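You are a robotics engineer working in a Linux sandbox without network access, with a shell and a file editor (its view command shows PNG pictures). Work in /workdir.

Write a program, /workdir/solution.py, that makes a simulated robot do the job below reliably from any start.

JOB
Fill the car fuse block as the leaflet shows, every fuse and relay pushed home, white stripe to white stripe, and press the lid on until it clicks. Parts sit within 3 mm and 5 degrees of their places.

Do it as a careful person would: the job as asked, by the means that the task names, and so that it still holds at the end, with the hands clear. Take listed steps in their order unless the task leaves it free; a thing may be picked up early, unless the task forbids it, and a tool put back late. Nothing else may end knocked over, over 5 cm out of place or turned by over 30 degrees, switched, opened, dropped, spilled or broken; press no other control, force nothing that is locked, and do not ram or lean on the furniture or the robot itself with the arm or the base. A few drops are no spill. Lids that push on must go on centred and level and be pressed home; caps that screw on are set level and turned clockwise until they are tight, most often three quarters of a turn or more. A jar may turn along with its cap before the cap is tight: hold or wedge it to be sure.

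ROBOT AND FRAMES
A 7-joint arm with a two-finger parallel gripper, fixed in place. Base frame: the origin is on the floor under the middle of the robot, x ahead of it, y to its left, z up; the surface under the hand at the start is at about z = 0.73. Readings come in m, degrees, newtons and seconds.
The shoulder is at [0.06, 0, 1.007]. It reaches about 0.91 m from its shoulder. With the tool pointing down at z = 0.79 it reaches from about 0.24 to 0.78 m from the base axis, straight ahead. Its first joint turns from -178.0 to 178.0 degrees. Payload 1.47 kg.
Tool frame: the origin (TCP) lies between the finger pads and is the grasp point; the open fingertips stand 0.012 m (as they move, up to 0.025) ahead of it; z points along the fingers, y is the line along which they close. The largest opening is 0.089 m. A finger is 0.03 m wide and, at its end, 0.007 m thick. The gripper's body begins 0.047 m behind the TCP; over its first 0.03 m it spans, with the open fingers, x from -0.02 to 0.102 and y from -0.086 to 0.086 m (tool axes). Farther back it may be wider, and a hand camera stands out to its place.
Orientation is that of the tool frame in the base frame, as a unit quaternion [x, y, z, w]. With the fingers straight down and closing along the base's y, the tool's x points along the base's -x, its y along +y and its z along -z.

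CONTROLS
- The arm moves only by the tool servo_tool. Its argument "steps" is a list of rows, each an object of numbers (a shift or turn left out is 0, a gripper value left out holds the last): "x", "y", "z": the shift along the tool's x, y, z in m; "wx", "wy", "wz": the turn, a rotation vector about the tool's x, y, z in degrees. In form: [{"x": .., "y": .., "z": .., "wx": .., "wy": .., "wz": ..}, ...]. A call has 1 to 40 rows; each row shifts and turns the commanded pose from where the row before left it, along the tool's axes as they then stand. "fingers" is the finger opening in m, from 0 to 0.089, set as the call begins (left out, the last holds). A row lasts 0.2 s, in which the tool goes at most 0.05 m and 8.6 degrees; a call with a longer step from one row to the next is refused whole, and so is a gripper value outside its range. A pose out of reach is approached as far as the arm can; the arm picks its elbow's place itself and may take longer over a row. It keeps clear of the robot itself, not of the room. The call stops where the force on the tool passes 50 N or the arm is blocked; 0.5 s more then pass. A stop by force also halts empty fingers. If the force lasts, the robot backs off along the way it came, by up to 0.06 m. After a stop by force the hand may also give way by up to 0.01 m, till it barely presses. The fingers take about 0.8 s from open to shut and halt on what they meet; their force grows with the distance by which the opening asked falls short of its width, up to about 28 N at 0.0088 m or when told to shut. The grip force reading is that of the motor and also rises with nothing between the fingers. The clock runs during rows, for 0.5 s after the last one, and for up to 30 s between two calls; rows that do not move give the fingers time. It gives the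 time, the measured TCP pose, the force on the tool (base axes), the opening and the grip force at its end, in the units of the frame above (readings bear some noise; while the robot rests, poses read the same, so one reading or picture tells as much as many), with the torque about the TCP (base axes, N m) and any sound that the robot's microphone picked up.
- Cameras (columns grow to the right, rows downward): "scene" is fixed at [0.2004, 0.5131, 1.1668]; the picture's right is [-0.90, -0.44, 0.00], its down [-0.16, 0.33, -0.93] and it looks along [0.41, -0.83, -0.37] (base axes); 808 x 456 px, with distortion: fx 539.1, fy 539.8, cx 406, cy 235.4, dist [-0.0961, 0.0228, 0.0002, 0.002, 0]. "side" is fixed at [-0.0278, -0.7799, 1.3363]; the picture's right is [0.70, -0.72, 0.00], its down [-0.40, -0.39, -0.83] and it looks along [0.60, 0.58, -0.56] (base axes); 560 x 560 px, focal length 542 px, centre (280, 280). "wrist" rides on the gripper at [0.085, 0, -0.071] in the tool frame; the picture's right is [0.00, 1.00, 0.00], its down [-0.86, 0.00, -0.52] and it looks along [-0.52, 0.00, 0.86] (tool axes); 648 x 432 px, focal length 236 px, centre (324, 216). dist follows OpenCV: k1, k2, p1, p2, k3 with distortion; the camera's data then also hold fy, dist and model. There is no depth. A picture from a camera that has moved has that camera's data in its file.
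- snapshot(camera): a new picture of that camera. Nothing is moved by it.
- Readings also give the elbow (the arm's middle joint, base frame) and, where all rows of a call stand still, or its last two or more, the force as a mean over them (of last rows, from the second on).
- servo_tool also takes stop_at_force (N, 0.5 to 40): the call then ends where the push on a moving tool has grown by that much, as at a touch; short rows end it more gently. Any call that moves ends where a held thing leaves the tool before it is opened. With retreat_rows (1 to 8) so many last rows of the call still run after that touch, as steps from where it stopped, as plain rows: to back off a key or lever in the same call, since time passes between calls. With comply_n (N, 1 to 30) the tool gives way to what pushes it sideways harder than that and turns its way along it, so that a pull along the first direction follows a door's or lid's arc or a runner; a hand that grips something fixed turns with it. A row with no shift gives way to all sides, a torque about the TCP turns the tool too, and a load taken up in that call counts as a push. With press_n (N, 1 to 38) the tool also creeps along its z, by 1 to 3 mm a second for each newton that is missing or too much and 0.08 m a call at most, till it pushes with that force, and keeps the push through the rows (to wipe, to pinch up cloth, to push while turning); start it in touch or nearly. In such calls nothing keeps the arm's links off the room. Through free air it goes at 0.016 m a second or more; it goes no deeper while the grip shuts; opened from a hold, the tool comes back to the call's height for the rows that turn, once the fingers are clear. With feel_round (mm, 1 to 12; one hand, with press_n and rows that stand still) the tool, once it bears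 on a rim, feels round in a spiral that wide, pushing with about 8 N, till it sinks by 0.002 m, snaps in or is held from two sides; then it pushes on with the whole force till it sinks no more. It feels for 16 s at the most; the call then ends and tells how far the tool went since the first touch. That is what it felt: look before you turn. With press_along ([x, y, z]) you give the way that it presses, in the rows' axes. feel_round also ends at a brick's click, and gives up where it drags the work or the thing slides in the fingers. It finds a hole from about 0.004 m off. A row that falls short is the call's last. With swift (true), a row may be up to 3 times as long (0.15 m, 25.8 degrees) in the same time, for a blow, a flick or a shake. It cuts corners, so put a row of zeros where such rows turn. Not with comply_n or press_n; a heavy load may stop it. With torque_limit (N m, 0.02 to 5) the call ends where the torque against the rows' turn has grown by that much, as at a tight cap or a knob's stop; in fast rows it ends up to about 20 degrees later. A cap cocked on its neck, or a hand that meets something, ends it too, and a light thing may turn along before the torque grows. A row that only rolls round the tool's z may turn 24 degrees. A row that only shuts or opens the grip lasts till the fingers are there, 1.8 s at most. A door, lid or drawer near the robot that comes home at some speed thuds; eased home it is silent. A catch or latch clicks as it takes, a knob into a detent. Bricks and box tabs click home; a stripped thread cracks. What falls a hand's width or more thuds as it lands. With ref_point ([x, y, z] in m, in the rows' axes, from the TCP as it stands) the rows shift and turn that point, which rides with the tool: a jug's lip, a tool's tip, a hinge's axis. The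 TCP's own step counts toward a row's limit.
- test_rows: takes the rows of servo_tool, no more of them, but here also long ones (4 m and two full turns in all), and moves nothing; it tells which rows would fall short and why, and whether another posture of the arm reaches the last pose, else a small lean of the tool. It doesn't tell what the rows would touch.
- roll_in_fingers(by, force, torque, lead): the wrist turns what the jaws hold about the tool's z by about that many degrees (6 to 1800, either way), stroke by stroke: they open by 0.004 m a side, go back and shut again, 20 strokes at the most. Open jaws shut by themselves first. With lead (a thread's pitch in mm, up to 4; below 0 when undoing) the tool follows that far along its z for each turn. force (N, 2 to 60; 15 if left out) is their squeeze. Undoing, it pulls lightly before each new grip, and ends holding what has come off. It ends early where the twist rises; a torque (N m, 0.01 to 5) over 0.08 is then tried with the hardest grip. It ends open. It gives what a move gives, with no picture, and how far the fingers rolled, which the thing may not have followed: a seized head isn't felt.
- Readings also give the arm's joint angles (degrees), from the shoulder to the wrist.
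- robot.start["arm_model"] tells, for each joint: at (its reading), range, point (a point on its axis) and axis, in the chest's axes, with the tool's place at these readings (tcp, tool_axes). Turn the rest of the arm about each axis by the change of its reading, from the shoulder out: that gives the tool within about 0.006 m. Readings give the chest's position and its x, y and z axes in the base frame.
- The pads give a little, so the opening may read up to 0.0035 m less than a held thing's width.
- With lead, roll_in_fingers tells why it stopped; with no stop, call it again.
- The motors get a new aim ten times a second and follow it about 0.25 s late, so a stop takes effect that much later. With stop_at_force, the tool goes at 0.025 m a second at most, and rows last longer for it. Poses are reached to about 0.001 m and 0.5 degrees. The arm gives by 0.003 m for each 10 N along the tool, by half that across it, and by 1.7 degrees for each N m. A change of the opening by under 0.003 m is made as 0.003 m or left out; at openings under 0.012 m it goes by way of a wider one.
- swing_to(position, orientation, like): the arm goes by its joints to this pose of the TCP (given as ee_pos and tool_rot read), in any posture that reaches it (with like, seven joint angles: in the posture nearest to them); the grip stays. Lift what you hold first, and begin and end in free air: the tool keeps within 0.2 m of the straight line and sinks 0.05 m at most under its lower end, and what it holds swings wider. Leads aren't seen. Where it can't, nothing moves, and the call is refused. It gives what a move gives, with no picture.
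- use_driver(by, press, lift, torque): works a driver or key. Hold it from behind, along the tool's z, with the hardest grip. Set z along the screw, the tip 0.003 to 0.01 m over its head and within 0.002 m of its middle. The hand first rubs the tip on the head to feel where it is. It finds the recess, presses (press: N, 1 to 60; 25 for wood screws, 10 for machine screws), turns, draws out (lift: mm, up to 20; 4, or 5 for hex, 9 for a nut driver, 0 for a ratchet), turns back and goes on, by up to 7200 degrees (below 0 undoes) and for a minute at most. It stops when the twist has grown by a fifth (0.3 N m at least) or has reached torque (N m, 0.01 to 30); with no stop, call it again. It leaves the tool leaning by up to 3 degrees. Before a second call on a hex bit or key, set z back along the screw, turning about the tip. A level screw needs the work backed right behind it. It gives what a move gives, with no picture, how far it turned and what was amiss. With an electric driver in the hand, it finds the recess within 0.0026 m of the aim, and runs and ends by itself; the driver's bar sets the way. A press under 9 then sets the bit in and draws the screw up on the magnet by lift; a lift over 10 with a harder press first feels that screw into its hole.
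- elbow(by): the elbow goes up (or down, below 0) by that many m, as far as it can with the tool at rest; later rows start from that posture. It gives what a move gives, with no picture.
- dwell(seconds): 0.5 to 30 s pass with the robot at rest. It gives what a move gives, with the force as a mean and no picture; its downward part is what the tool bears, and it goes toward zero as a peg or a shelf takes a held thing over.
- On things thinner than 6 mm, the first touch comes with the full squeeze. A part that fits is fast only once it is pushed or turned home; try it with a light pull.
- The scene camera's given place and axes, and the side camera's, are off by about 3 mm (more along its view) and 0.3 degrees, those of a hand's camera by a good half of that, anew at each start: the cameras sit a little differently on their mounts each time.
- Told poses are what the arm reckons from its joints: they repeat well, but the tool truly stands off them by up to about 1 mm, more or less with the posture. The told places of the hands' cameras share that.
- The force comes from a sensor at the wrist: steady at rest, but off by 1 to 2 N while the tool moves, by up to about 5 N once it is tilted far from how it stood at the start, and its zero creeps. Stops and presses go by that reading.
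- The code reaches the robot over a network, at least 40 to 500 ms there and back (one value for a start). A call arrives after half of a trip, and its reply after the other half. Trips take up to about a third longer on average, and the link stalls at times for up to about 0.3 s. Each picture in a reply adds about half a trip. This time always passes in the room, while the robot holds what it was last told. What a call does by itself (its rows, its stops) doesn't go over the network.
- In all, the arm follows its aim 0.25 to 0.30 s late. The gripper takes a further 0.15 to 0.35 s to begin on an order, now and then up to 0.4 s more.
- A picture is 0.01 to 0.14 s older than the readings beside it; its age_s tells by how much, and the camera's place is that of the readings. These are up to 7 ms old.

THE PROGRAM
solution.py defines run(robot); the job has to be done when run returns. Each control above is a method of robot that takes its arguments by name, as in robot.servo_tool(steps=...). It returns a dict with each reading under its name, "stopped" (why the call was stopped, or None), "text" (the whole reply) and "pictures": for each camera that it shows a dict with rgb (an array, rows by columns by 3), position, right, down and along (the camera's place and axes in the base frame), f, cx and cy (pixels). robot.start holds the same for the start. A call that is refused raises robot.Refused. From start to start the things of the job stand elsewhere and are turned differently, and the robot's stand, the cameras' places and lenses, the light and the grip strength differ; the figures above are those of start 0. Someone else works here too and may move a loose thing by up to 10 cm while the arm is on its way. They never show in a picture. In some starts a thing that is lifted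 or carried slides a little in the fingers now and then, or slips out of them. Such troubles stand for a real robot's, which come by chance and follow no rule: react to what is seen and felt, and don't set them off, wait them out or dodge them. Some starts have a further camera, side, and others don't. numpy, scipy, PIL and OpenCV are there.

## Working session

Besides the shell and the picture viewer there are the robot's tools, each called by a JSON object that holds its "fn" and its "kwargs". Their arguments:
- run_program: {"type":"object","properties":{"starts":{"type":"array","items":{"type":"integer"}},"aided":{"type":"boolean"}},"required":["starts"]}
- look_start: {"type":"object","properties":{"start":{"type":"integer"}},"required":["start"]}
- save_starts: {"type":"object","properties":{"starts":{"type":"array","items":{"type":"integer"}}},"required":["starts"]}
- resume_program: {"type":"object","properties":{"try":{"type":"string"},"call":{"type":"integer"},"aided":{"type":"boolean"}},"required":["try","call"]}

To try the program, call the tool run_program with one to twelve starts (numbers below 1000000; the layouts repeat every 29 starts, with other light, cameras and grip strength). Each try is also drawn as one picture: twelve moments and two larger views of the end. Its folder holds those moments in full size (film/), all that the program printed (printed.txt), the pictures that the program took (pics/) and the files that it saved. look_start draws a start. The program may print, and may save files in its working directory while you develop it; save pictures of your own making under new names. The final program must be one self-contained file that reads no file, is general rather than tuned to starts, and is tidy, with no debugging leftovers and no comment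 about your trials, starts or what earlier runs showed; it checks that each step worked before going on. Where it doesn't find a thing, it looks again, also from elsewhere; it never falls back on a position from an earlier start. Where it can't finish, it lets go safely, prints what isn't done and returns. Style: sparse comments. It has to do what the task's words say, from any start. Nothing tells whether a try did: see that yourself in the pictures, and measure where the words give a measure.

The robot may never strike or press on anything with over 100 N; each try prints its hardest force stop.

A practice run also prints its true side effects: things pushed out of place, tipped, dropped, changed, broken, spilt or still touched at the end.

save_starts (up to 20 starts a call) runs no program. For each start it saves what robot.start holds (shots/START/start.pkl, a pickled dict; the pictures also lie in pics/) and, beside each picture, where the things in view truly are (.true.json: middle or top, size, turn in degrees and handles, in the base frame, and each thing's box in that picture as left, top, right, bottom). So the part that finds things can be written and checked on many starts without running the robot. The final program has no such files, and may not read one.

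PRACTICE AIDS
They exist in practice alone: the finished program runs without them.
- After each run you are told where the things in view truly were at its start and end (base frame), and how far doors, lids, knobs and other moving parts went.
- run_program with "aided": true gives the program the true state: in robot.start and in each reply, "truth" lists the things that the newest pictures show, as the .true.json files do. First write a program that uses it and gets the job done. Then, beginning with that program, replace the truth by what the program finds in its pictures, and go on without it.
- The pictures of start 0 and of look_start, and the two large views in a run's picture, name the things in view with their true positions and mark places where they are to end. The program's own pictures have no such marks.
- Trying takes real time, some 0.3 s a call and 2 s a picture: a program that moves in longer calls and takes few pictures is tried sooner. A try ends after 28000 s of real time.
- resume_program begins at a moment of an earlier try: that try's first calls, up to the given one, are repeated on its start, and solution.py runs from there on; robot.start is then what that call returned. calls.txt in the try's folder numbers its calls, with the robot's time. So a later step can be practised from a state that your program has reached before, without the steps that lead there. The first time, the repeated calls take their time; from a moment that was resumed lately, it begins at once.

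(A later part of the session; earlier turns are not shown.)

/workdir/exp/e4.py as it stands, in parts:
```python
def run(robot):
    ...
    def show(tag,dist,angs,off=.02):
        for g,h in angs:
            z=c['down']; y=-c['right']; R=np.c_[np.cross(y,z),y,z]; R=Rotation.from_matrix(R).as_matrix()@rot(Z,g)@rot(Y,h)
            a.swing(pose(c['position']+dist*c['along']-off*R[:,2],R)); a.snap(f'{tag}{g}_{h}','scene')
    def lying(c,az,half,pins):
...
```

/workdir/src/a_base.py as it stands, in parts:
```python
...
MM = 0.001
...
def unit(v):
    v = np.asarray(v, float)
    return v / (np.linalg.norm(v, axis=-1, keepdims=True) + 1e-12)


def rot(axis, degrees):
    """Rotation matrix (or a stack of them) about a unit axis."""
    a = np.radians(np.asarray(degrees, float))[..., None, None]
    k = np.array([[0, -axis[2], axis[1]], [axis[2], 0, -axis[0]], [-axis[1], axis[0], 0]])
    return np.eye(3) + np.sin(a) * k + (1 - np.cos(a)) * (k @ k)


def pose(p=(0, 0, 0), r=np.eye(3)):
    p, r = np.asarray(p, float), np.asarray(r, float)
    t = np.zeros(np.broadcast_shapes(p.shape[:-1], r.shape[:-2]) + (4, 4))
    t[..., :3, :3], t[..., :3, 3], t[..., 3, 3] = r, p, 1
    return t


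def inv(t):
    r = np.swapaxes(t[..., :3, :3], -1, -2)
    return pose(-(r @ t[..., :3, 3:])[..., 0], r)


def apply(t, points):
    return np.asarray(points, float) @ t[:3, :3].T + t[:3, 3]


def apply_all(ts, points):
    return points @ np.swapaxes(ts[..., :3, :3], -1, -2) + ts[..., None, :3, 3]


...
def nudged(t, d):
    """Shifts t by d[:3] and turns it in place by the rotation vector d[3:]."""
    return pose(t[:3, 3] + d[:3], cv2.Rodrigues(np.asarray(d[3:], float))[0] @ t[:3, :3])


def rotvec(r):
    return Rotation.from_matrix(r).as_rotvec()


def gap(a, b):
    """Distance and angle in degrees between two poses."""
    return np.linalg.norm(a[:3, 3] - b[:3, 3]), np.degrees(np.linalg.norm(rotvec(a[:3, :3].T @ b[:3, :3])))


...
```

View /workdir/tmp/m.png

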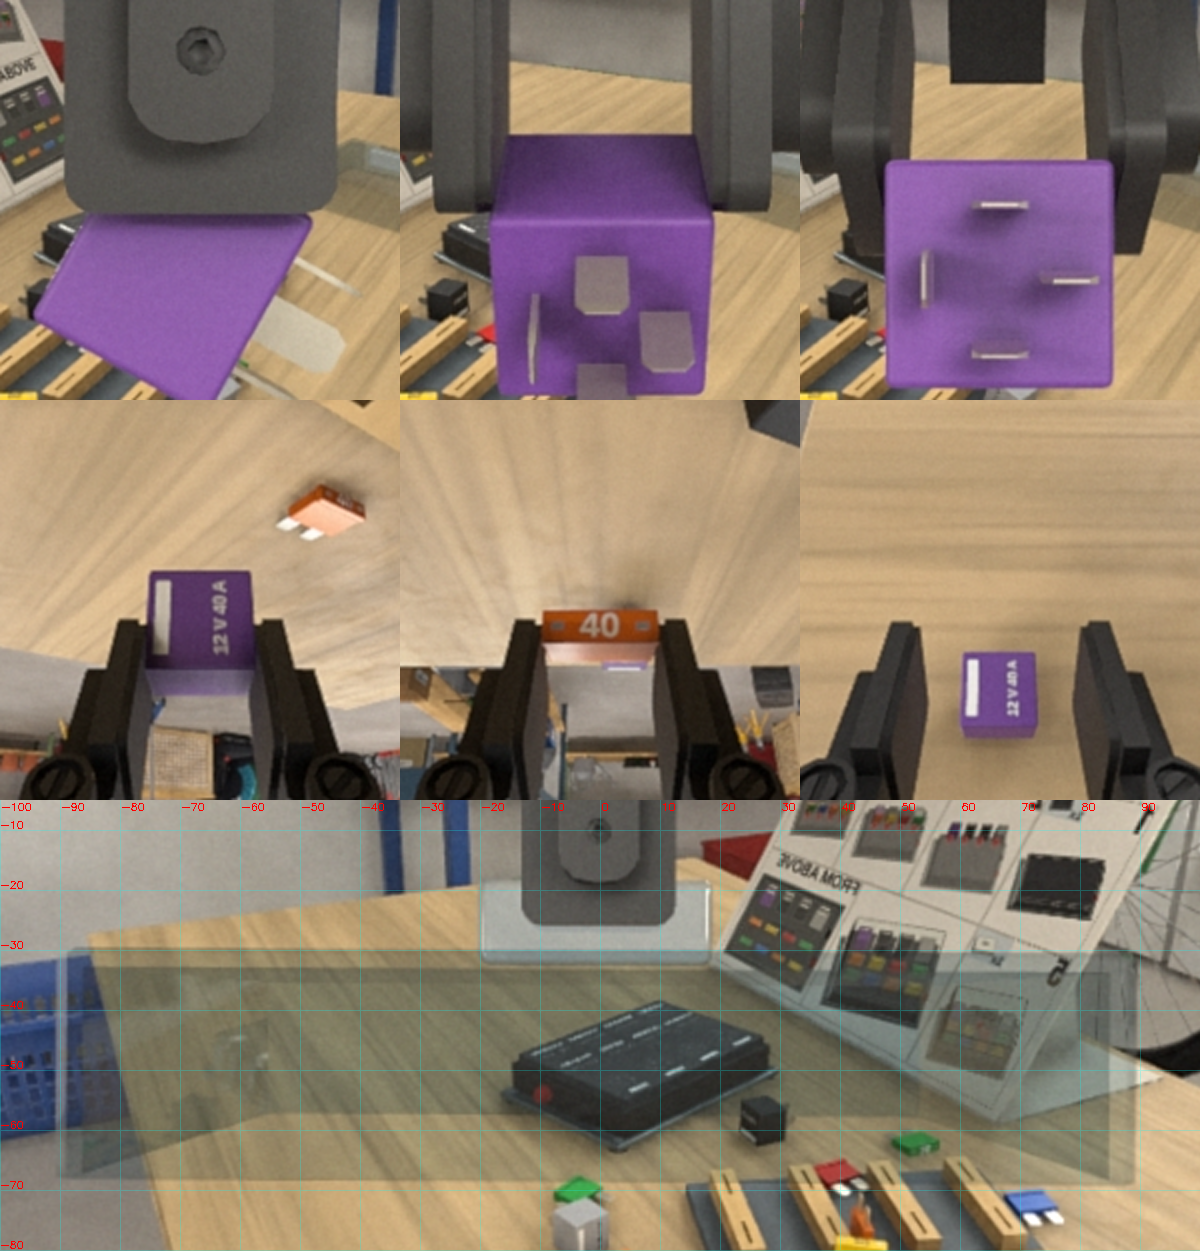

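```bash
cd /workdir
python3 - <<'E'
import sys,glob; sys.path.insert(0,'tmp')
from ut import *
T=[]
for s in sorted(int(f[6:-4]) for f in glob.glob('data/s*.pkl')):
    o=pickle.load(open(f'data/s{s}.pkl','rb'))
    r=[]
    for n in ['high0','high1','ring0','ring2','ring4','block0','lid0']:
        p=o[n]['rgb'][:250].reshape(-1,3).astype(float)+1
        w=(p[:,0]/p[:,2]>1.3)&(p[:,0]/p[:,2]<2.3)&(p[:,1]/p[:,2]>1.1)&(p[:,0]>60)
        r.append(np.median(p[w],0).astype(int))
    print(s,*r)
    T.append(cv2.resize(o['ring3']['rgb'][:330,100:560,::-1],(322,231),interpolation=cv2.INTER_AREA))
T+=[T[0]*0]*2
cv2.imwrite('tmp/m.png',np.vstack([np.hstack(T[i*5:i*5+5]) for i in range(4)]))
E
```

```text
0 [175 148 110] [187 159 119] [184 157 118] [184 155 116] [190 162 123] [165 141 105] [170 144 108]
1 [178 154 113] [192 166 124] [160 140 106] [147 126  91] [182 157 116] [196 171 130] [191 165 121]
2 [179 146 107] [183 149 108] [174 142 104] [179 145 104] [187 153 112] [183 149 111] [176 143 104]
3 [193 163 122] [192 162 122] [206 174 133] [195 164 123] [194 163 123] [168 142 105] [181 152 113]
4 [180 150 113] [177 146 111] [179 150 115] [187 155 115] [197 164 124] [183 152 117] [178 148 112]
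5 [183 155 112] [192 163 119] [184 156 115] [171 144 103] [207 176 129] [171 145 105] [182 154 113]
8 [197 161 114] [207 170 120] [201 166 120] [179 146 102] [204 168 120] [185 153 111] [190 156 110]
9 [188 159 117] [181 153 112] [183 155 117] [198 167 121] [204 174 129] [191 163 123] [187 158 116]
10 [180 155 117] [192 166 126] [203 177 137] [175 150 111] [181 156 119] [182 158 122] [194 168 128]
11 [175 146  99] [179 149 102] [174 146 100] [171 141  94] [181 151 103] [157 129  88] [162 135  91]
12 [193 158 111] [190 156 109] [188 155 111] [172 139  96] [200 164 116] [173 141  99] [173 142  99]
13 [182 147 106] [199 161 117] [197 161 120] [185 149 107] [197 160 117] [180 146 108] [179 144 103]
16 [188 153 107] [197 160 112] [169 139  99] [166 134  91] [190 155 109] [191 156 111] [182 147 102]
18 [169 142 106] [169 142 107] [166 140 107] [174 145 108] [201 169 130] [170 143 109] [166 140 106]
20 [153 133  96] [174 151 110] [173 152 113] [186 161 116] [181 158 116] [170 149 111] [160 139  99]
21 [163 136  98] [168 141 101] [161 135  98] [155 129  91] [154 128  91] [152 127  92] [154 129  91]
22 [182 154 111] [202 171 126] [202 173 129] [169 143 102] [199 169 123] [183 156 116] [182 154 112]
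23 [168 138  95] [170 139  96] [160 131  92] [168 136  94] [167 137  94] [160 132  92] [178 146 101]
```

View /workdir/tmp/m.png

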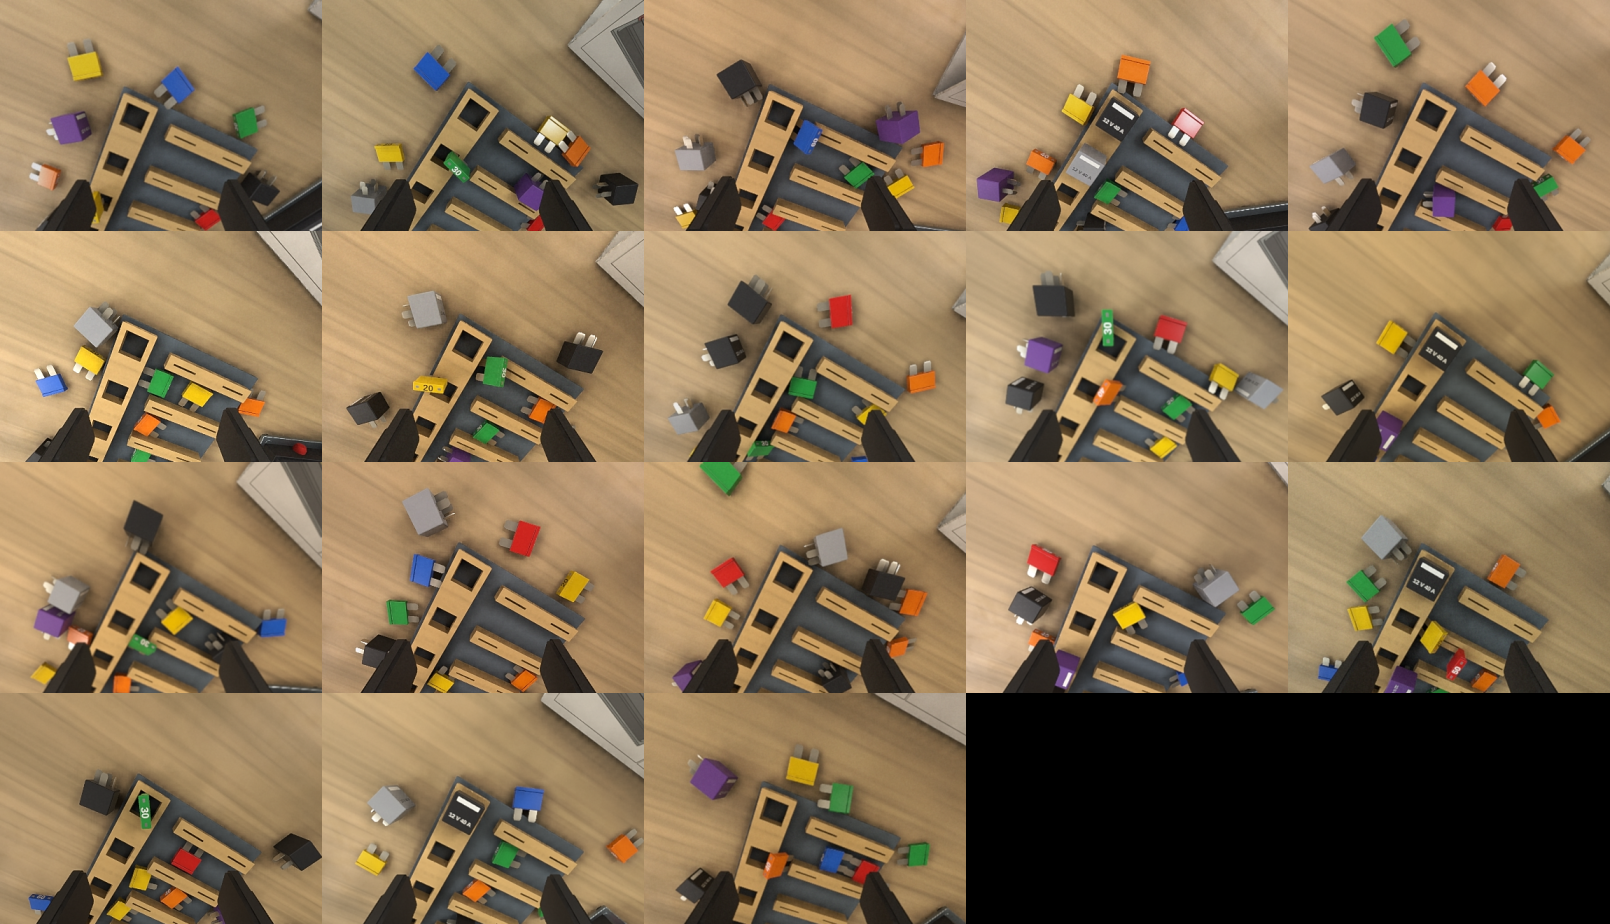

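```bash
cd /workdir; cat > src/c_shapes.py <<'E'


# ---------------------------------------------------------------- shapes (sizes in mm)

WOOD, BASE, BLOCK, OTHER, BODY, METAL, WHITE = range(7)
OUTLINE, PLAIN, LIGHT, DARK = range(4)


def box(*spans):
    """Low and high corner in m; a single number is a half width."""
    return np.array([(-s, s) if np.isscalar(s) else sorted(s) for s in spans]).T * MM


def corners(b):
    return np.array(list(itertools.product(*b.T)))


def edge_points(a, b, step, out, faces, kind):
    """Rows of point, tangent, outward direction, the two faces' normals and the kind of edge."""
    n = max(1, round(np.linalg.norm(b - a) / (step * MM)))
    return [np.r_[a + (b - a) * (i + 0.5) / n, unit(b - a), out, faces[0], faces[1], kind] for i in range(n)]


def box_edges(b, step, kind=PLAIN):
    rows = []
    for i, s, t in itertools.product(range(3), (0, 1), (0, 1)):
        j, k = (i + 1) % 3, (i + 2) % 3
        ends = b.copy()
        ends[:, j], ends[:, k] = b[s, j], b[t, k]
        faces = np.eye(3)[j] * (2 * s - 1), np.eye(3)[k] * (2 * t - 1)
        rows += edge_points(*ends, step, faces[0] + faces[1], faces, kind)
    return rows


def mark_edges(x, y, half_x, half_y, z, step, kind):
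    """Edges of a rectangle on a face that looks along z."""
    rows = []
    for out, along, far, half in ((X, Y, half_x, half_y), (Y, X, half_y, half_x)):
        for side in (out, -out):
            mid = (np.array([x, y, z]) + side * far) * MM
            rows += edge_points(mid - along * half * MM, mid + along * half * MM, step, side, (Z, Z), kind)
    return rows


def blade_edges(b):
    thin = np.argmin(b[1] - b[0])
    return [row for row in box_edges(b, 5) if row[3 + thin] == 0 and row[2] < -MM]


class Shape:
    def __init__(self, pieces, edges, solids=None):
        self.pieces = pieces
        self.edges = np.array(edges)
        self.solids = np.array([b for b, _ in pieces] if solids is None else solids)
        self.body = self.solids[0]
        self.middle = self.body.mean(0)
        self.corners = np.vstack([corners(b) for b in self.solids])


FUSE_BLADES = [box((x - 4, x + 4), 0.4, (-12.4, 0)) for x in (-8.2, 8.2)]
FUSE = Shape([(box(14.6, 3.7, (0, 18.1)), BODY), (box(14.6, 4.3, (18.1, 21.6)), BODY)]
             + [(b, METAL) for b in FUSE_BLADES],
             box_edges(box(14.5, 3.8, (0.1, 21.5)), 5.5, OUTLINE) + sum(map(blade_edges, FUSE_BLADES), []),
             [box(14.6, 4.45, (0, 21.6)), box(12.2, 0.5, (-12.7, 0))])

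RELAY_PINS = [(0, 8.4, 3.15, 0.4), (8.4, 0, 0.4, 3.15), (-8.4, 0, 0.4, 3.15), (0, -8, 0.4, 3.15)]
RELAY_BLADES = [box((x - a, x + a), (y - b, y + b), (-11.5, 0)) for x, y, a, b in RELAY_PINS]
RELAY = Shape([(box(14, 14, (0, 25)), BODY), (box(11, (8.5, 12.5), (24, 25.05)), WHITE)]
              + [(b, METAL) for b in RELAY_BLADES],
              box_edges(box(13.8, 13.8, (0.2, 24.8)), 6.5, OUTLINE) + sum(map(blade_edges, RELAY_BLADES), [])
              + mark_edges(0, 10.5, 11, 2, 25, 5, LIGHT),
              [box(14, 14, (0, 25)), box(11, 11, (-12, 0))])

COLUMNS = (-63, -21, 21, 63)
RELAY_ROW, FUSE_ROWS, BLOCK_TOP = 37, (-4, -37), 40
FUSE_BLOCK = Shape(
    [(box(85, 59, (0, BLOCK_TOP)), BLOCK), (box(90, 64, (0, 33)), BLOCK), (box(100, 68, (0, 7)), BLOCK),
     (box((-102, -85), 45, (0, 30)), BLOCK)],
    mark_edges(0, 0, 85, 59, BLOCK_TOP, 8, PLAIN)
    + sum((mark_edges(x, 54.5, 10.5, 2, BLOCK_TOP, 5, LIGHT) for x in COLUMNS), [])
    + sum((mark_edges(x + dx, y, 5.5, 1.9, BLOCK_TOP, 5, LIGHT)
           for x in COLUMNS for y in FUSE_ROWS for dx in (-8.2, 8.2)), [])
    + sum((mark_edges(x + dx, RELAY_ROW + dy, a + 1.5, b + 1.5, BLOCK_TOP, 5, LIGHT)
           for x in COLUMNS for dx, dy, a, b in RELAY_PINS), []))

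RAILS, SLOTS, HOLE, BOARD_TOP = (-84, -28, 28, 84), (-4, 56), -62, 24
BOARD_PIECES = ([(box(85, 107, (0, 9)), BASE)]
                + [(box((-24, 76), (y - 8.5, y + 8.5), (9, BOARD_TOP)), WOOD) for y in RAILS]
                + [(box(x, 102, (9, BOARD_TOP)), WOOD) for x in ((-80, -73.5), (-50.5, -44))]
                + [(box((-80, -44), y, (9, BOARD_TOP)), WOOD)
                   for y in ((-102, -95.5), (-72.5, -39.5), (-16.5, 16.5), (39.5, 72.5), (95.5, 102))])
BOARD = Shape(
    BOARD_PIECES,
    box_edges(box(85, 107, (0, 9)), 12, DARK) + mark_edges(HOLE, 0, 18, 102, BOARD_TOP, 10, LIGHT)
    + sum((mark_edges(26, y, 50, 8.5, BOARD_TOP, 9, LIGHT) + mark_edges(HOLE, y, 11.5, 11.5, BOARD_TOP, 8, DARK)
           for y in RAILS), [])
    + sum((mark_edges(x, y, 13, 1.1, BOARD_TOP, 9, DARK) for x in SLOTS for y in RAILS), []))
E
cat > src/d_view.py <<'E'


# ---------------------------------------------------------------- pictures

TABLE_COLOUR = np.float32([184, 154, 113])


def fingertip(width):
    """How far the fingertips stand ahead of the TCP at an opening."""
    return np.sqrt(0.055 ** 2 - (width / 2 - 0.009) ** 2) - 0.03


def finger_boxes(width, steps):
    """Boxes of both fingers from steps of half width, thickness, and span back from the tip."""
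    half, tip = width / 2 / MM, fingertip(width) / MM
    return [box(x, (s * half, s * (half + thick)), (tip - a, tip - b)) for x, thick, a, b in steps for s in (1, -1)]


def hand_outline(width):
    boxes = finger_boxes(width, [(16.3, 8, 2, 44), (9, 15, 10, 44), (15, 22, 43, 80), (9, 34, 49, 80), (9, 50, 60, 90)])
    return Shape([(b, OTHER) for b in boxes + [box((-20, 34), 55, (-43, -70))]], [])


class View:
    """A picture, balanced on the table's colour, with its camera."""

    def __init__(self, rgb, camera, f, centre, depth=None):
        self.rgb, self.camera, self.f, self.centre = rgb, camera, f, np.asarray(centre, float)
        self.depth = np.full(rgb.shape[:2], 9, np.float32) if depth is None else depth
        self.label = np.full(rgb.shape[:2], WOOD, np.uint8)

    @classmethod
    def of(cls, picture, camera=None):
        rgb = picture["rgb"]
        centre = picture["cx"] - 0.5, picture["cy"] - 0.5
        if "dist" in picture:
            k = np.array([[picture["f"], 0, centre[0]], [0, picture["f"], centre[1]], [0, 0, 1]])
            rgb = cv2.undistort(rgb, k, np.asarray(picture["dist"], float))
        rgb = cv2.GaussianBlur(rgb.astype(np.float32), (0, 0), 0.6)
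        r, g, b = (some := rgb[::3, ::3].reshape(-1, 3) + 1).T
        wood = (r > 90) & (r / b > 1.35) & (r / b < 2.1) & (r / g > 1.08) & (r / g < 1.33)
        if wood.sum() > 500:
            rgb *= TABLE_COLOUR / np.median(some[wood], 0)
        return cls(rgb, told_camera(picture) if camera is None else camera, picture["f"], centre)

    def project(self, points):
        p = (points - self.camera[:3, 3]) @ self.camera[:3, :3]
        return self.centre + self.f * p[..., :2] / np.maximum(p[..., 2:], 0.005), p[..., 2]

    def sees(self, points, slack=0.002):
        uv, z = self.project(points)
        h, w = self.depth.shape
        u, v = np.rint(uv[..., 0]).astype(int), np.rint(uv[..., 1]).astype(int)
        inside = (u > 1) & (u < w - 2) & (v > 1) & (v < h - 2) & (z > 0.02)
        return inside & (z < self.depth[v.clip(0, h - 1), u.clip(0, w - 1)] + slack)

    def window(self, points):
        uv, z = self.project(points)
        size = self.depth.shape[::-1]
        low, high = np.clip(uv.min(0), 0, size).astype(int), np.clip(uv.max(0) + 2, 0, size).astype(int)
        return (low, high) if z.max() > 0.01 and (high - low).min() > 0 else None

    def around(self, point, radius):
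        """The piece of the picture that shows a ball, or None."""
        window = self.window(point + corners(np.array([[-1.0] * 3, [1.0] * 3])) * radius)
        if window is None or (window[1] - window[0]).min() < 12:
            return None
        low, high = window
        cut = np.s_[low[1]:high[1], low[0]:high[0]]
        return View(self.rgb[cut].copy(), self.camera, self.f, self.centre - low, self.depth[cut].copy())

    def draw(self, things):
        """Depth and material of each pixel once these (shape, pose) pairs are added."""
        depth, label = self.depth.copy(), self.label.copy()
        for shape, t in things:
            if self.window(apply(t, shape.corners)) is None:
                continue
            local = (inv(t) @ self.camera).astype(np.float32)
            for b, material in shape.pieces:
                window = self.window(apply(t, corners(b)))
                if window is None:
                    continue
                low, high = window
                u, v = (((np.arange(low[i], high[i]) - self.centre[i]) / self.f).astype(np.float32) for i in (0, 1))
                near, far = np.float32(0), np.float32(9)
                for row, ends in zip(local, b.T.astype(np.float32)):
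                    slope = 1 / (row[0] * u + (row[1] * v + row[2])[:, None] + np.float32(1e-12))
                    a, c = (ends[0] - row[3]) * slope, (ends[1] - row[3]) * slope
                    near, far = np.maximum(near, np.minimum(a, c)), np.minimum(far, np.maximum(a, c))
                cut = np.s_[low[1]:high[1], low[0]:high[0]]
                hit = (near < far) & (near < depth[cut])
                depth[cut][hit], label[cut][hit] = near[hit], material
        return depth, label

    def behind(self, things):
        """The same picture, knowing what these things hide."""
        view = View(self.rgb, self.camera, self.f, self.centre)
        view.depth, view.label = self.draw(things)
        return view


def told_camera(picture):
    axes = np.array([picture["right"], picture["down"], picture["along"]]).T
    return pose(picture["position"], Rotation.from_matrix(axes).as_matrix())


def sample(image, uv):
    flat = uv.reshape(-1, uv.shape[-2], 2).astype(np.float32)
    rows = [cv2.remap(image, flat[i:i + 30000], None, cv2.INTER_LINEAR, borderMode=cv2.BORDER_REPLICATE)
            for i in range(0, len(flat), 30000)]
    return np.concatenate(rows).reshape(uv.shape[:-1] + image.shape[2:])


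def match_edges(view, edges, poses, reach):
    """Seeks each visible model edge along its normal, up to reach pixels away.

    Gives for each: the pose's index, the point, its pixels per metre of shift, the offset found, and its strength.
    """
    turn = np.swapaxes(poses[:, :3, :3], 1, 2)
    points = apply_all(poses, edges[:, :3])
    rays = edges[:, :3] - apply_all(inv(poses), view.camera[None, :3, 3])
    front = [(rays * edges[:, i:i + 3]).sum(-1) < 0 for i in (9, 12)]
    flat = (edges[:, 9:12] == edges[:, 12:15]).all(1)
    crease = front[0] & front[1] & ~flat
    h, e = np.nonzero((front[0] | front[1]) & ~(crease & (edges[:, 15] != OUTLINE)) & view.sees(points))
    if not len(h):
        return h, np.zeros((0, 3)), np.zeros((0, 3)), np.zeros(0), np.zeros(0)
    points, kind = points[h, e], np.where(crease[h, e], PLAIN, edges[e, 15])[:, None]
    plane = np.cross(rays[h, e], edges[e, 3:6])
    plane *= np.where((plane * edges[e, 6:9]).sum(1) < 0, -1, 1)[:, None]
    plane = np.einsum("ni,nij->nj", plane, turn[h])
    normal = plane @ view.camera[:3, :2]
    length = np.linalg.norm(normal, axis=1, keepdims=True) + 1e-12
    uv, z = view.project(points)
    steps = np.arange(-np.ceil(reach) - 2, np.ceil(reach) + 3)
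    line = uv[:, None] + steps[:, None] * (normal / length)[:, None]
    colour = np.sqrt(sample(view.rgb, line) + 8)
    change = colour[:, 2:] - colour[:, :-2]
    size = np.sqrt((change ** 2).sum(-1))
    rise = change.sum(-1) * 0.58
    size = np.where(kind == LIGHT, -rise, np.where(kind == DARK, rise, size))
    before, here, after = size[:, :-2], size[:, 1:-1], size[:, 2:]
    strength = np.where((here >= before) & (here >= after) & (here > 0), here ** 2 / (here ** 2 + 1), 0)
    if hasattr(view, "share"):
        share = sample(view.share, line)
        inner, outer = share[:, :-4], share[:, 4:]
        strength *= np.where(kind == OUTLINE, 0.15 + 0.85 * inner * (1 - 0.8 * outer),
                             np.where(crease[h, e, None], 0.1 + 0.5 * inner * outer, 0.6))
    best = (strength * np.exp(-0.7 * (steps[2:-2] / reach) ** 2)).argmax(1)
    pick = np.arange(len(best)), best
    bend = np.minimum(before[pick] - 2 * here[pick] + after[pick], -1e-6)
    offset = steps[2:-2][best] + np.clip((before[pick] - after[pick]) / (2 * bend), -0.5, 0.5)
    return h, points, plane / length * (view.f / z)[:, None], offset, strength[pick]


FREE = np.eye(6)
LEVEL = FREE[[0, 1, 2, 5]]
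FLAT = FREE[[0, 1, 5]]


def fit(views, edges, poses, reaches, freedom=FREE):
    """Draws a stack of poses onto the pictures' edges; gives them with the share of edges that agree."""
    poses = poses.copy()
    pivot = edges[:, :3].mean(0)
    size = np.linalg.norm(edges[:, :3] - pivot, axis=1).mean()
    for reach in reaches:
        middle = apply_all(poses, pivot[None])[:, 0]
        h, points, slope, offset, strength = map(np.concatenate, zip(*(match_edges(v, edges, poses, reach) for v in views)))
        rows = np.c_[slope, np.cross(points - middle[h], slope) / size] @ freedom.T * MM
        owner = (h == np.arange(len(poses))[:, None]).astype(float)
        left, n = offset, len(freedom)
        for scale in (reach, reach / 2, reach / 4):
            weighted = rows * (strength / (1 + (left / scale) ** 2))[:, None]
            normal = (owner @ (weighted[:, :, None] * rows[:, None]).reshape(-1, n * n)).reshape(-1, n, n)
            step = np.linalg.solve(normal + 0.3 * np.eye(n), (owner @ (weighted * offset[:, None]))[..., None])[..., 0]
            left = offset - (rows * step[h]).sum(1)
        step = step @ freedom * MM
        poses[:, :3, :3] = Rotation.from_rotvec(step[:, 3:] / size).as_matrix() @ poses[:, :3, :3]
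        poses[:, :3, 3] = middle + step[:, :3] - poses[:, :3, :3] @ pivot
    return poses, owner @ (strength * np.exp(-left ** 2 / 2)) / (owner.sum(1) + 5)
E
cat > tmp/load.py <<'E'
import glob,pickle,sys,time
sys.path.insert(0,'/workdir/tmp')
exec(''.join(open(f).read() for f in sorted(glob.glob('/workdir/src/*.py'))))
np.set_printoptions(precision=2,suppress=True,linewidth=220)
SETS=sorted(int(f.split('/s')[-1][:-4]) for f in glob.glob('/workdir/data/s*.pkl'))
def data(s): return pickle.load(open(f'/workdir/data/s{s}.pkl','rb'))
TOLD=pose([.08655,-.001,-.0711],Rotation.from_matrix(np.array([[0,1,0],[-.8557,0,-.5175],[-.5175,0,.8557]]).T).as_matrix())
def mkview(p,mount=TOLD):
    tool=told_camera(p)@inv(TOLD)
    v=View.of(p,tool@mount); v.depth=v.draw([(hand_outline(p.get('w',.0888)),tool)])[0]; v.tool=tool
    return v
def show(v,things=(),k=1,edges=True):
    im=cv2.resize(np.clip(v.rgb[...,::-1],0,255).astype(np.uint8),None,fx=k,fy=k,interpolation=cv2.INTER_CUBIC)
    for sh,t in things:
        h,p,s,o,w=match_edges(v,sh.edges,t[None],2)
        for q,ww in zip(v.project(p)[0],w): cv2.circle(im,tuple(np.rint((q+.5)*k-.5).astype(int)),1 if k>2 else 0,(255,255,0) if ww>.25 else (255,0,255),-1)
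    return im
E
cat > tmp/t1.py <<'E'
exec(open('/workdir/tmp/load.py').read())
res={}
# told mount from commanded poses
M=[inv(o[n]['T'])@told_camera(o[n]) for s in SETS for o in [data(s)] for n in o if n!='start']
print(np.mean([m[:3,3] for m in M],0)*1000,np.degrees(np.mean([rotvec(m[:3,:3]@TOLD[:3,:3].T) for m in M],0))*100)
for s in SETS:
    o=data(s); tr={t['name']:t for n in o for t in (o[n]['truth'] or [])}
    b=tr['car fuse block']; B=pose([*b['centre'][:2],.73],rot(Z,b['yaw']))
    if 'fuse and relay board' not in tr: continue
    b=tr['fuse and relay board']; D=pose([*b['centre'][:2],.73],rot(Z,b['yaw']))
    V=[mkview(o[n]) for n in o if n[:4] in('ring','bloc')]
    mount=TOLD.copy(); P=[B.copy(),D.copy()]
    for reach in (6,4,3,2,2,1.5,1.5):
        A=[];r=[];W=[]
        for v in V:
            v.camera=v.tool@mount
            for i,sh in enumerate((FUSE_BLOCK,BOARD)):
                h,p,sl,of,st=match_edges(v,sh.edges,P[i][None],reach)
                J=np.zeros((len(h),14))
                J[:,6+4*i:10+4*i]=np.c_[sl,np.cross(p-P[i][:3,3],sl)[:,2]]
                J[:,:3]=-sl@v.tool[:3,:3]; J[:,3:6]=-np.cross(p-v.camera[:3,3],sl)@v.tool[:3,:3]
                A.append(J);r.append(of);W.append(st)
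        A,r,W=map(np.concatenate,(A,r,W)); left=r
        for sc in (reach,reach/2,reach/4):
            w=W/(1+(left/sc)**2); d=np.linalg.solve(A.T@(A*w[:,None]),A.T@(w*r)); left=r-A@d
        mount=nudged(mount,d[:6]); P=[nudged(P[i],d[6+4*i:10+4*i]@LEVEL) for i in (0,1)]
    print(s,mount[:3,3]*1000,np.degrees(rotvec(mount[:3,:3]@TOLD[:3,:3].T)),'blk',(P[0]-B)[:3,3]*1000,'brd',(P[1]-D)[:3,3]*1000,'%.2f'%gap(P[1],D)[1],'mad %.2f'%np.median(np.abs(left[W>.5])))
    res[s]=(mount,P)
pickle.dump(res,open('tmp/cal.pkl','wb'))
I=[]
for v in (V[1],V[6]):
    im=show(v,[(FUSE_BLOCK,P[0]),(BOARD,P[1])],1.3); m=cv2.resize((v.depth<1).astype(np.uint8),im.shape[1::-1])>0; im[m,2]=150; I.append(im)
cv2.imwrite('tmp/m.png',np.hstack(I))
E
python3 tmp/t1.py
```

```text
[ 86.54  -0.98 -71.04] [0.32 2.19 0.83]
0 [ 85.92  -0.07 -71.17] [ 0.03  0.08 -0.  ] blk [-0.14 -0.26 -0.44] brd [-0.16  0.44 -0.51] 0.09 mad 0.29
1 [ 85.34   1.35 -73.51] [0.18 0.14 0.11] blk [0.69 0.91 3.33] brd [-0.26  1.6   3.1 ] 0.09 mad 0.26
2 [ 84.76   0.3  -69.27] [ 0.08 -0.16  0.13] blk [ 0.71 -0.14 -4.38] brd [-0.5   0.73 -4.3 ] 0.03 mad 0.30
3 [ 86.53   0.73 -73.86] [-0.01  0.04 -0.03] blk [ 1.26 -0.19  3.72] brd [ 0.65 -0.11  3.14] 0.03 mad 0.29
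4 [ 83.34   0.3  -70.42] [0.17 0.02 0.09] blk [-1.57  0.63  2.1 ] brd [-0.07 -0.73  1.74] 0.09 mad 0.28
5 [ 84.6    0.64 -72.36] [-0.14 -0.13 -0.07] blk [-0.64  0.59  0.95] brd [-0.33  0.24  0.64] 0.00 mad 0.28
8 [ 85.06  -1.04 -71.41] [-0.14 -0.03  0.01] blk [-0.3   0.23 -0.26] brd [ 0.15 -0.6  -0.62] 0.05 mad 0.26
9 [ 86.95  -0.55 -75.94] [-0.01  0.01 -0.2 ] blk [ 0.16 -0.75  4.11] brd [0.11 0.41 3.62] 0.07 mad 0.25
10 [ 85.21  -0.79 -72.97] [-0.09 -0.08  0.11] blk [0.38 0.33 2.46] brd [-0.43  0.27  2.09] 0.06 mad 0.35
11 [ 84.64   1.2  -69.03] [-0.09 -0.04  0.01] blk [ 0.44  0.94 -1.95] brd [ 0.34  0.05 -2.26] 0.02 mad 0.31
12 [ 87.56  -0.18 -82.3 ] [-0.2   0.12  0.41] blk [ 0.22 -0.41 11.94] brd [ 0.11 -0.07 11.34] 0.10 mad 0.35
13 [ 84.45   0.07 -72.46] [-0.08 -0.21  0.05] blk [-0.26 -0.81  2.85] brd [ 0.71 -0.28  2.48] 0.01 mad 0.29
16 [ 85.39   0.99 -74.88] [-0.09 -0.06  0.1 ] blk [-0.38 -0.18  2.83] brd [ 1.46 -0.78  2.47] 0.10 mad 0.28
18 [ 84.39   0.84 -76.31] [-0.04 -0.01  0.03] blk [ 1.08 -0.34  6.63] brd [ 0.64 -0.71  5.73] 0.10 mad 0.33
20 [ 84.47   2.44 -72.83] [ 0.13 -0.02 -0.09] blk [0.21 1.3  4.05] brd [-0.24  0.64  3.7 ] 0.10 mad 0.32
21 [ 83.32   0.   -67.95] [-0.17 -0.25 -0.24] blk [ 0.85 -0.09 -1.83] brd [-0.05  0.09 -2.06] 0.01 mad 0.31
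22 [ 85.65   0.13 -69.  ] [-0.1  -0.    0.15] blk [0.19 1.1  0.36] brd [-0.09  0.09 -0.17] 0.03 mad 0.27
23 [ 85.36   0.95 -68.4 ] [ 0.16 -0.02 -0.2 ] blk [ 0.6  -0.14 -3.79] brd [-0.32 -0.27 -4.48] 0.08 mad 0.32
```

View /workdir/tmp/m.png

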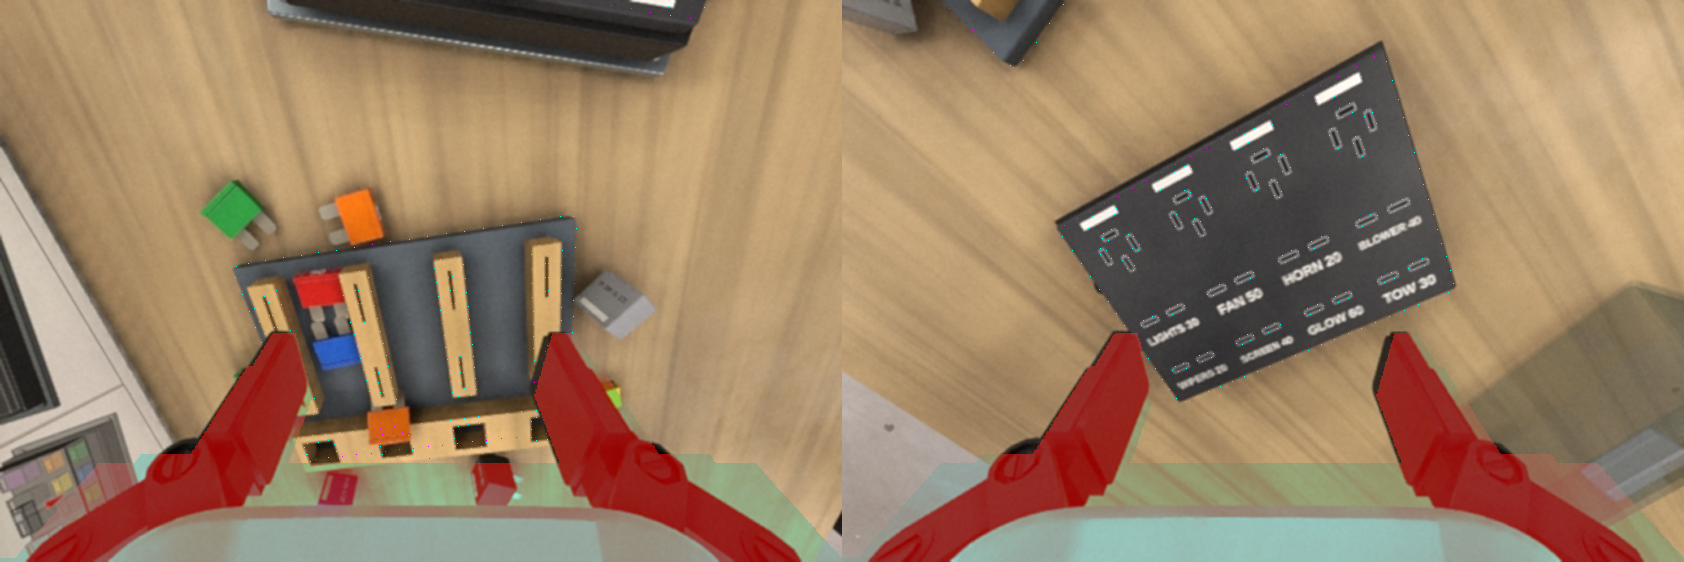

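```bash
cd /workdir && ls && wc -l src/*.py exp/*.py tmp/*.py
```

```text
data
exp
pics
runs
shots
solution.py
src
start0
tmp
   77 src/a_base.py
   56 src/b_kin.py
   97 src/c_shapes.py
  180 src/d_view.py
   44 exp/arm0.py
   25 exp/e1.py
   28 exp/e2.py
   25 exp/e3.py
   35 exp/e4.py
   11 tmp/dump.py
   17 tmp/load.py
   33 tmp/t1.py
    8 tmp/tr.py
   25 tmp/ut.py
  661 total
```

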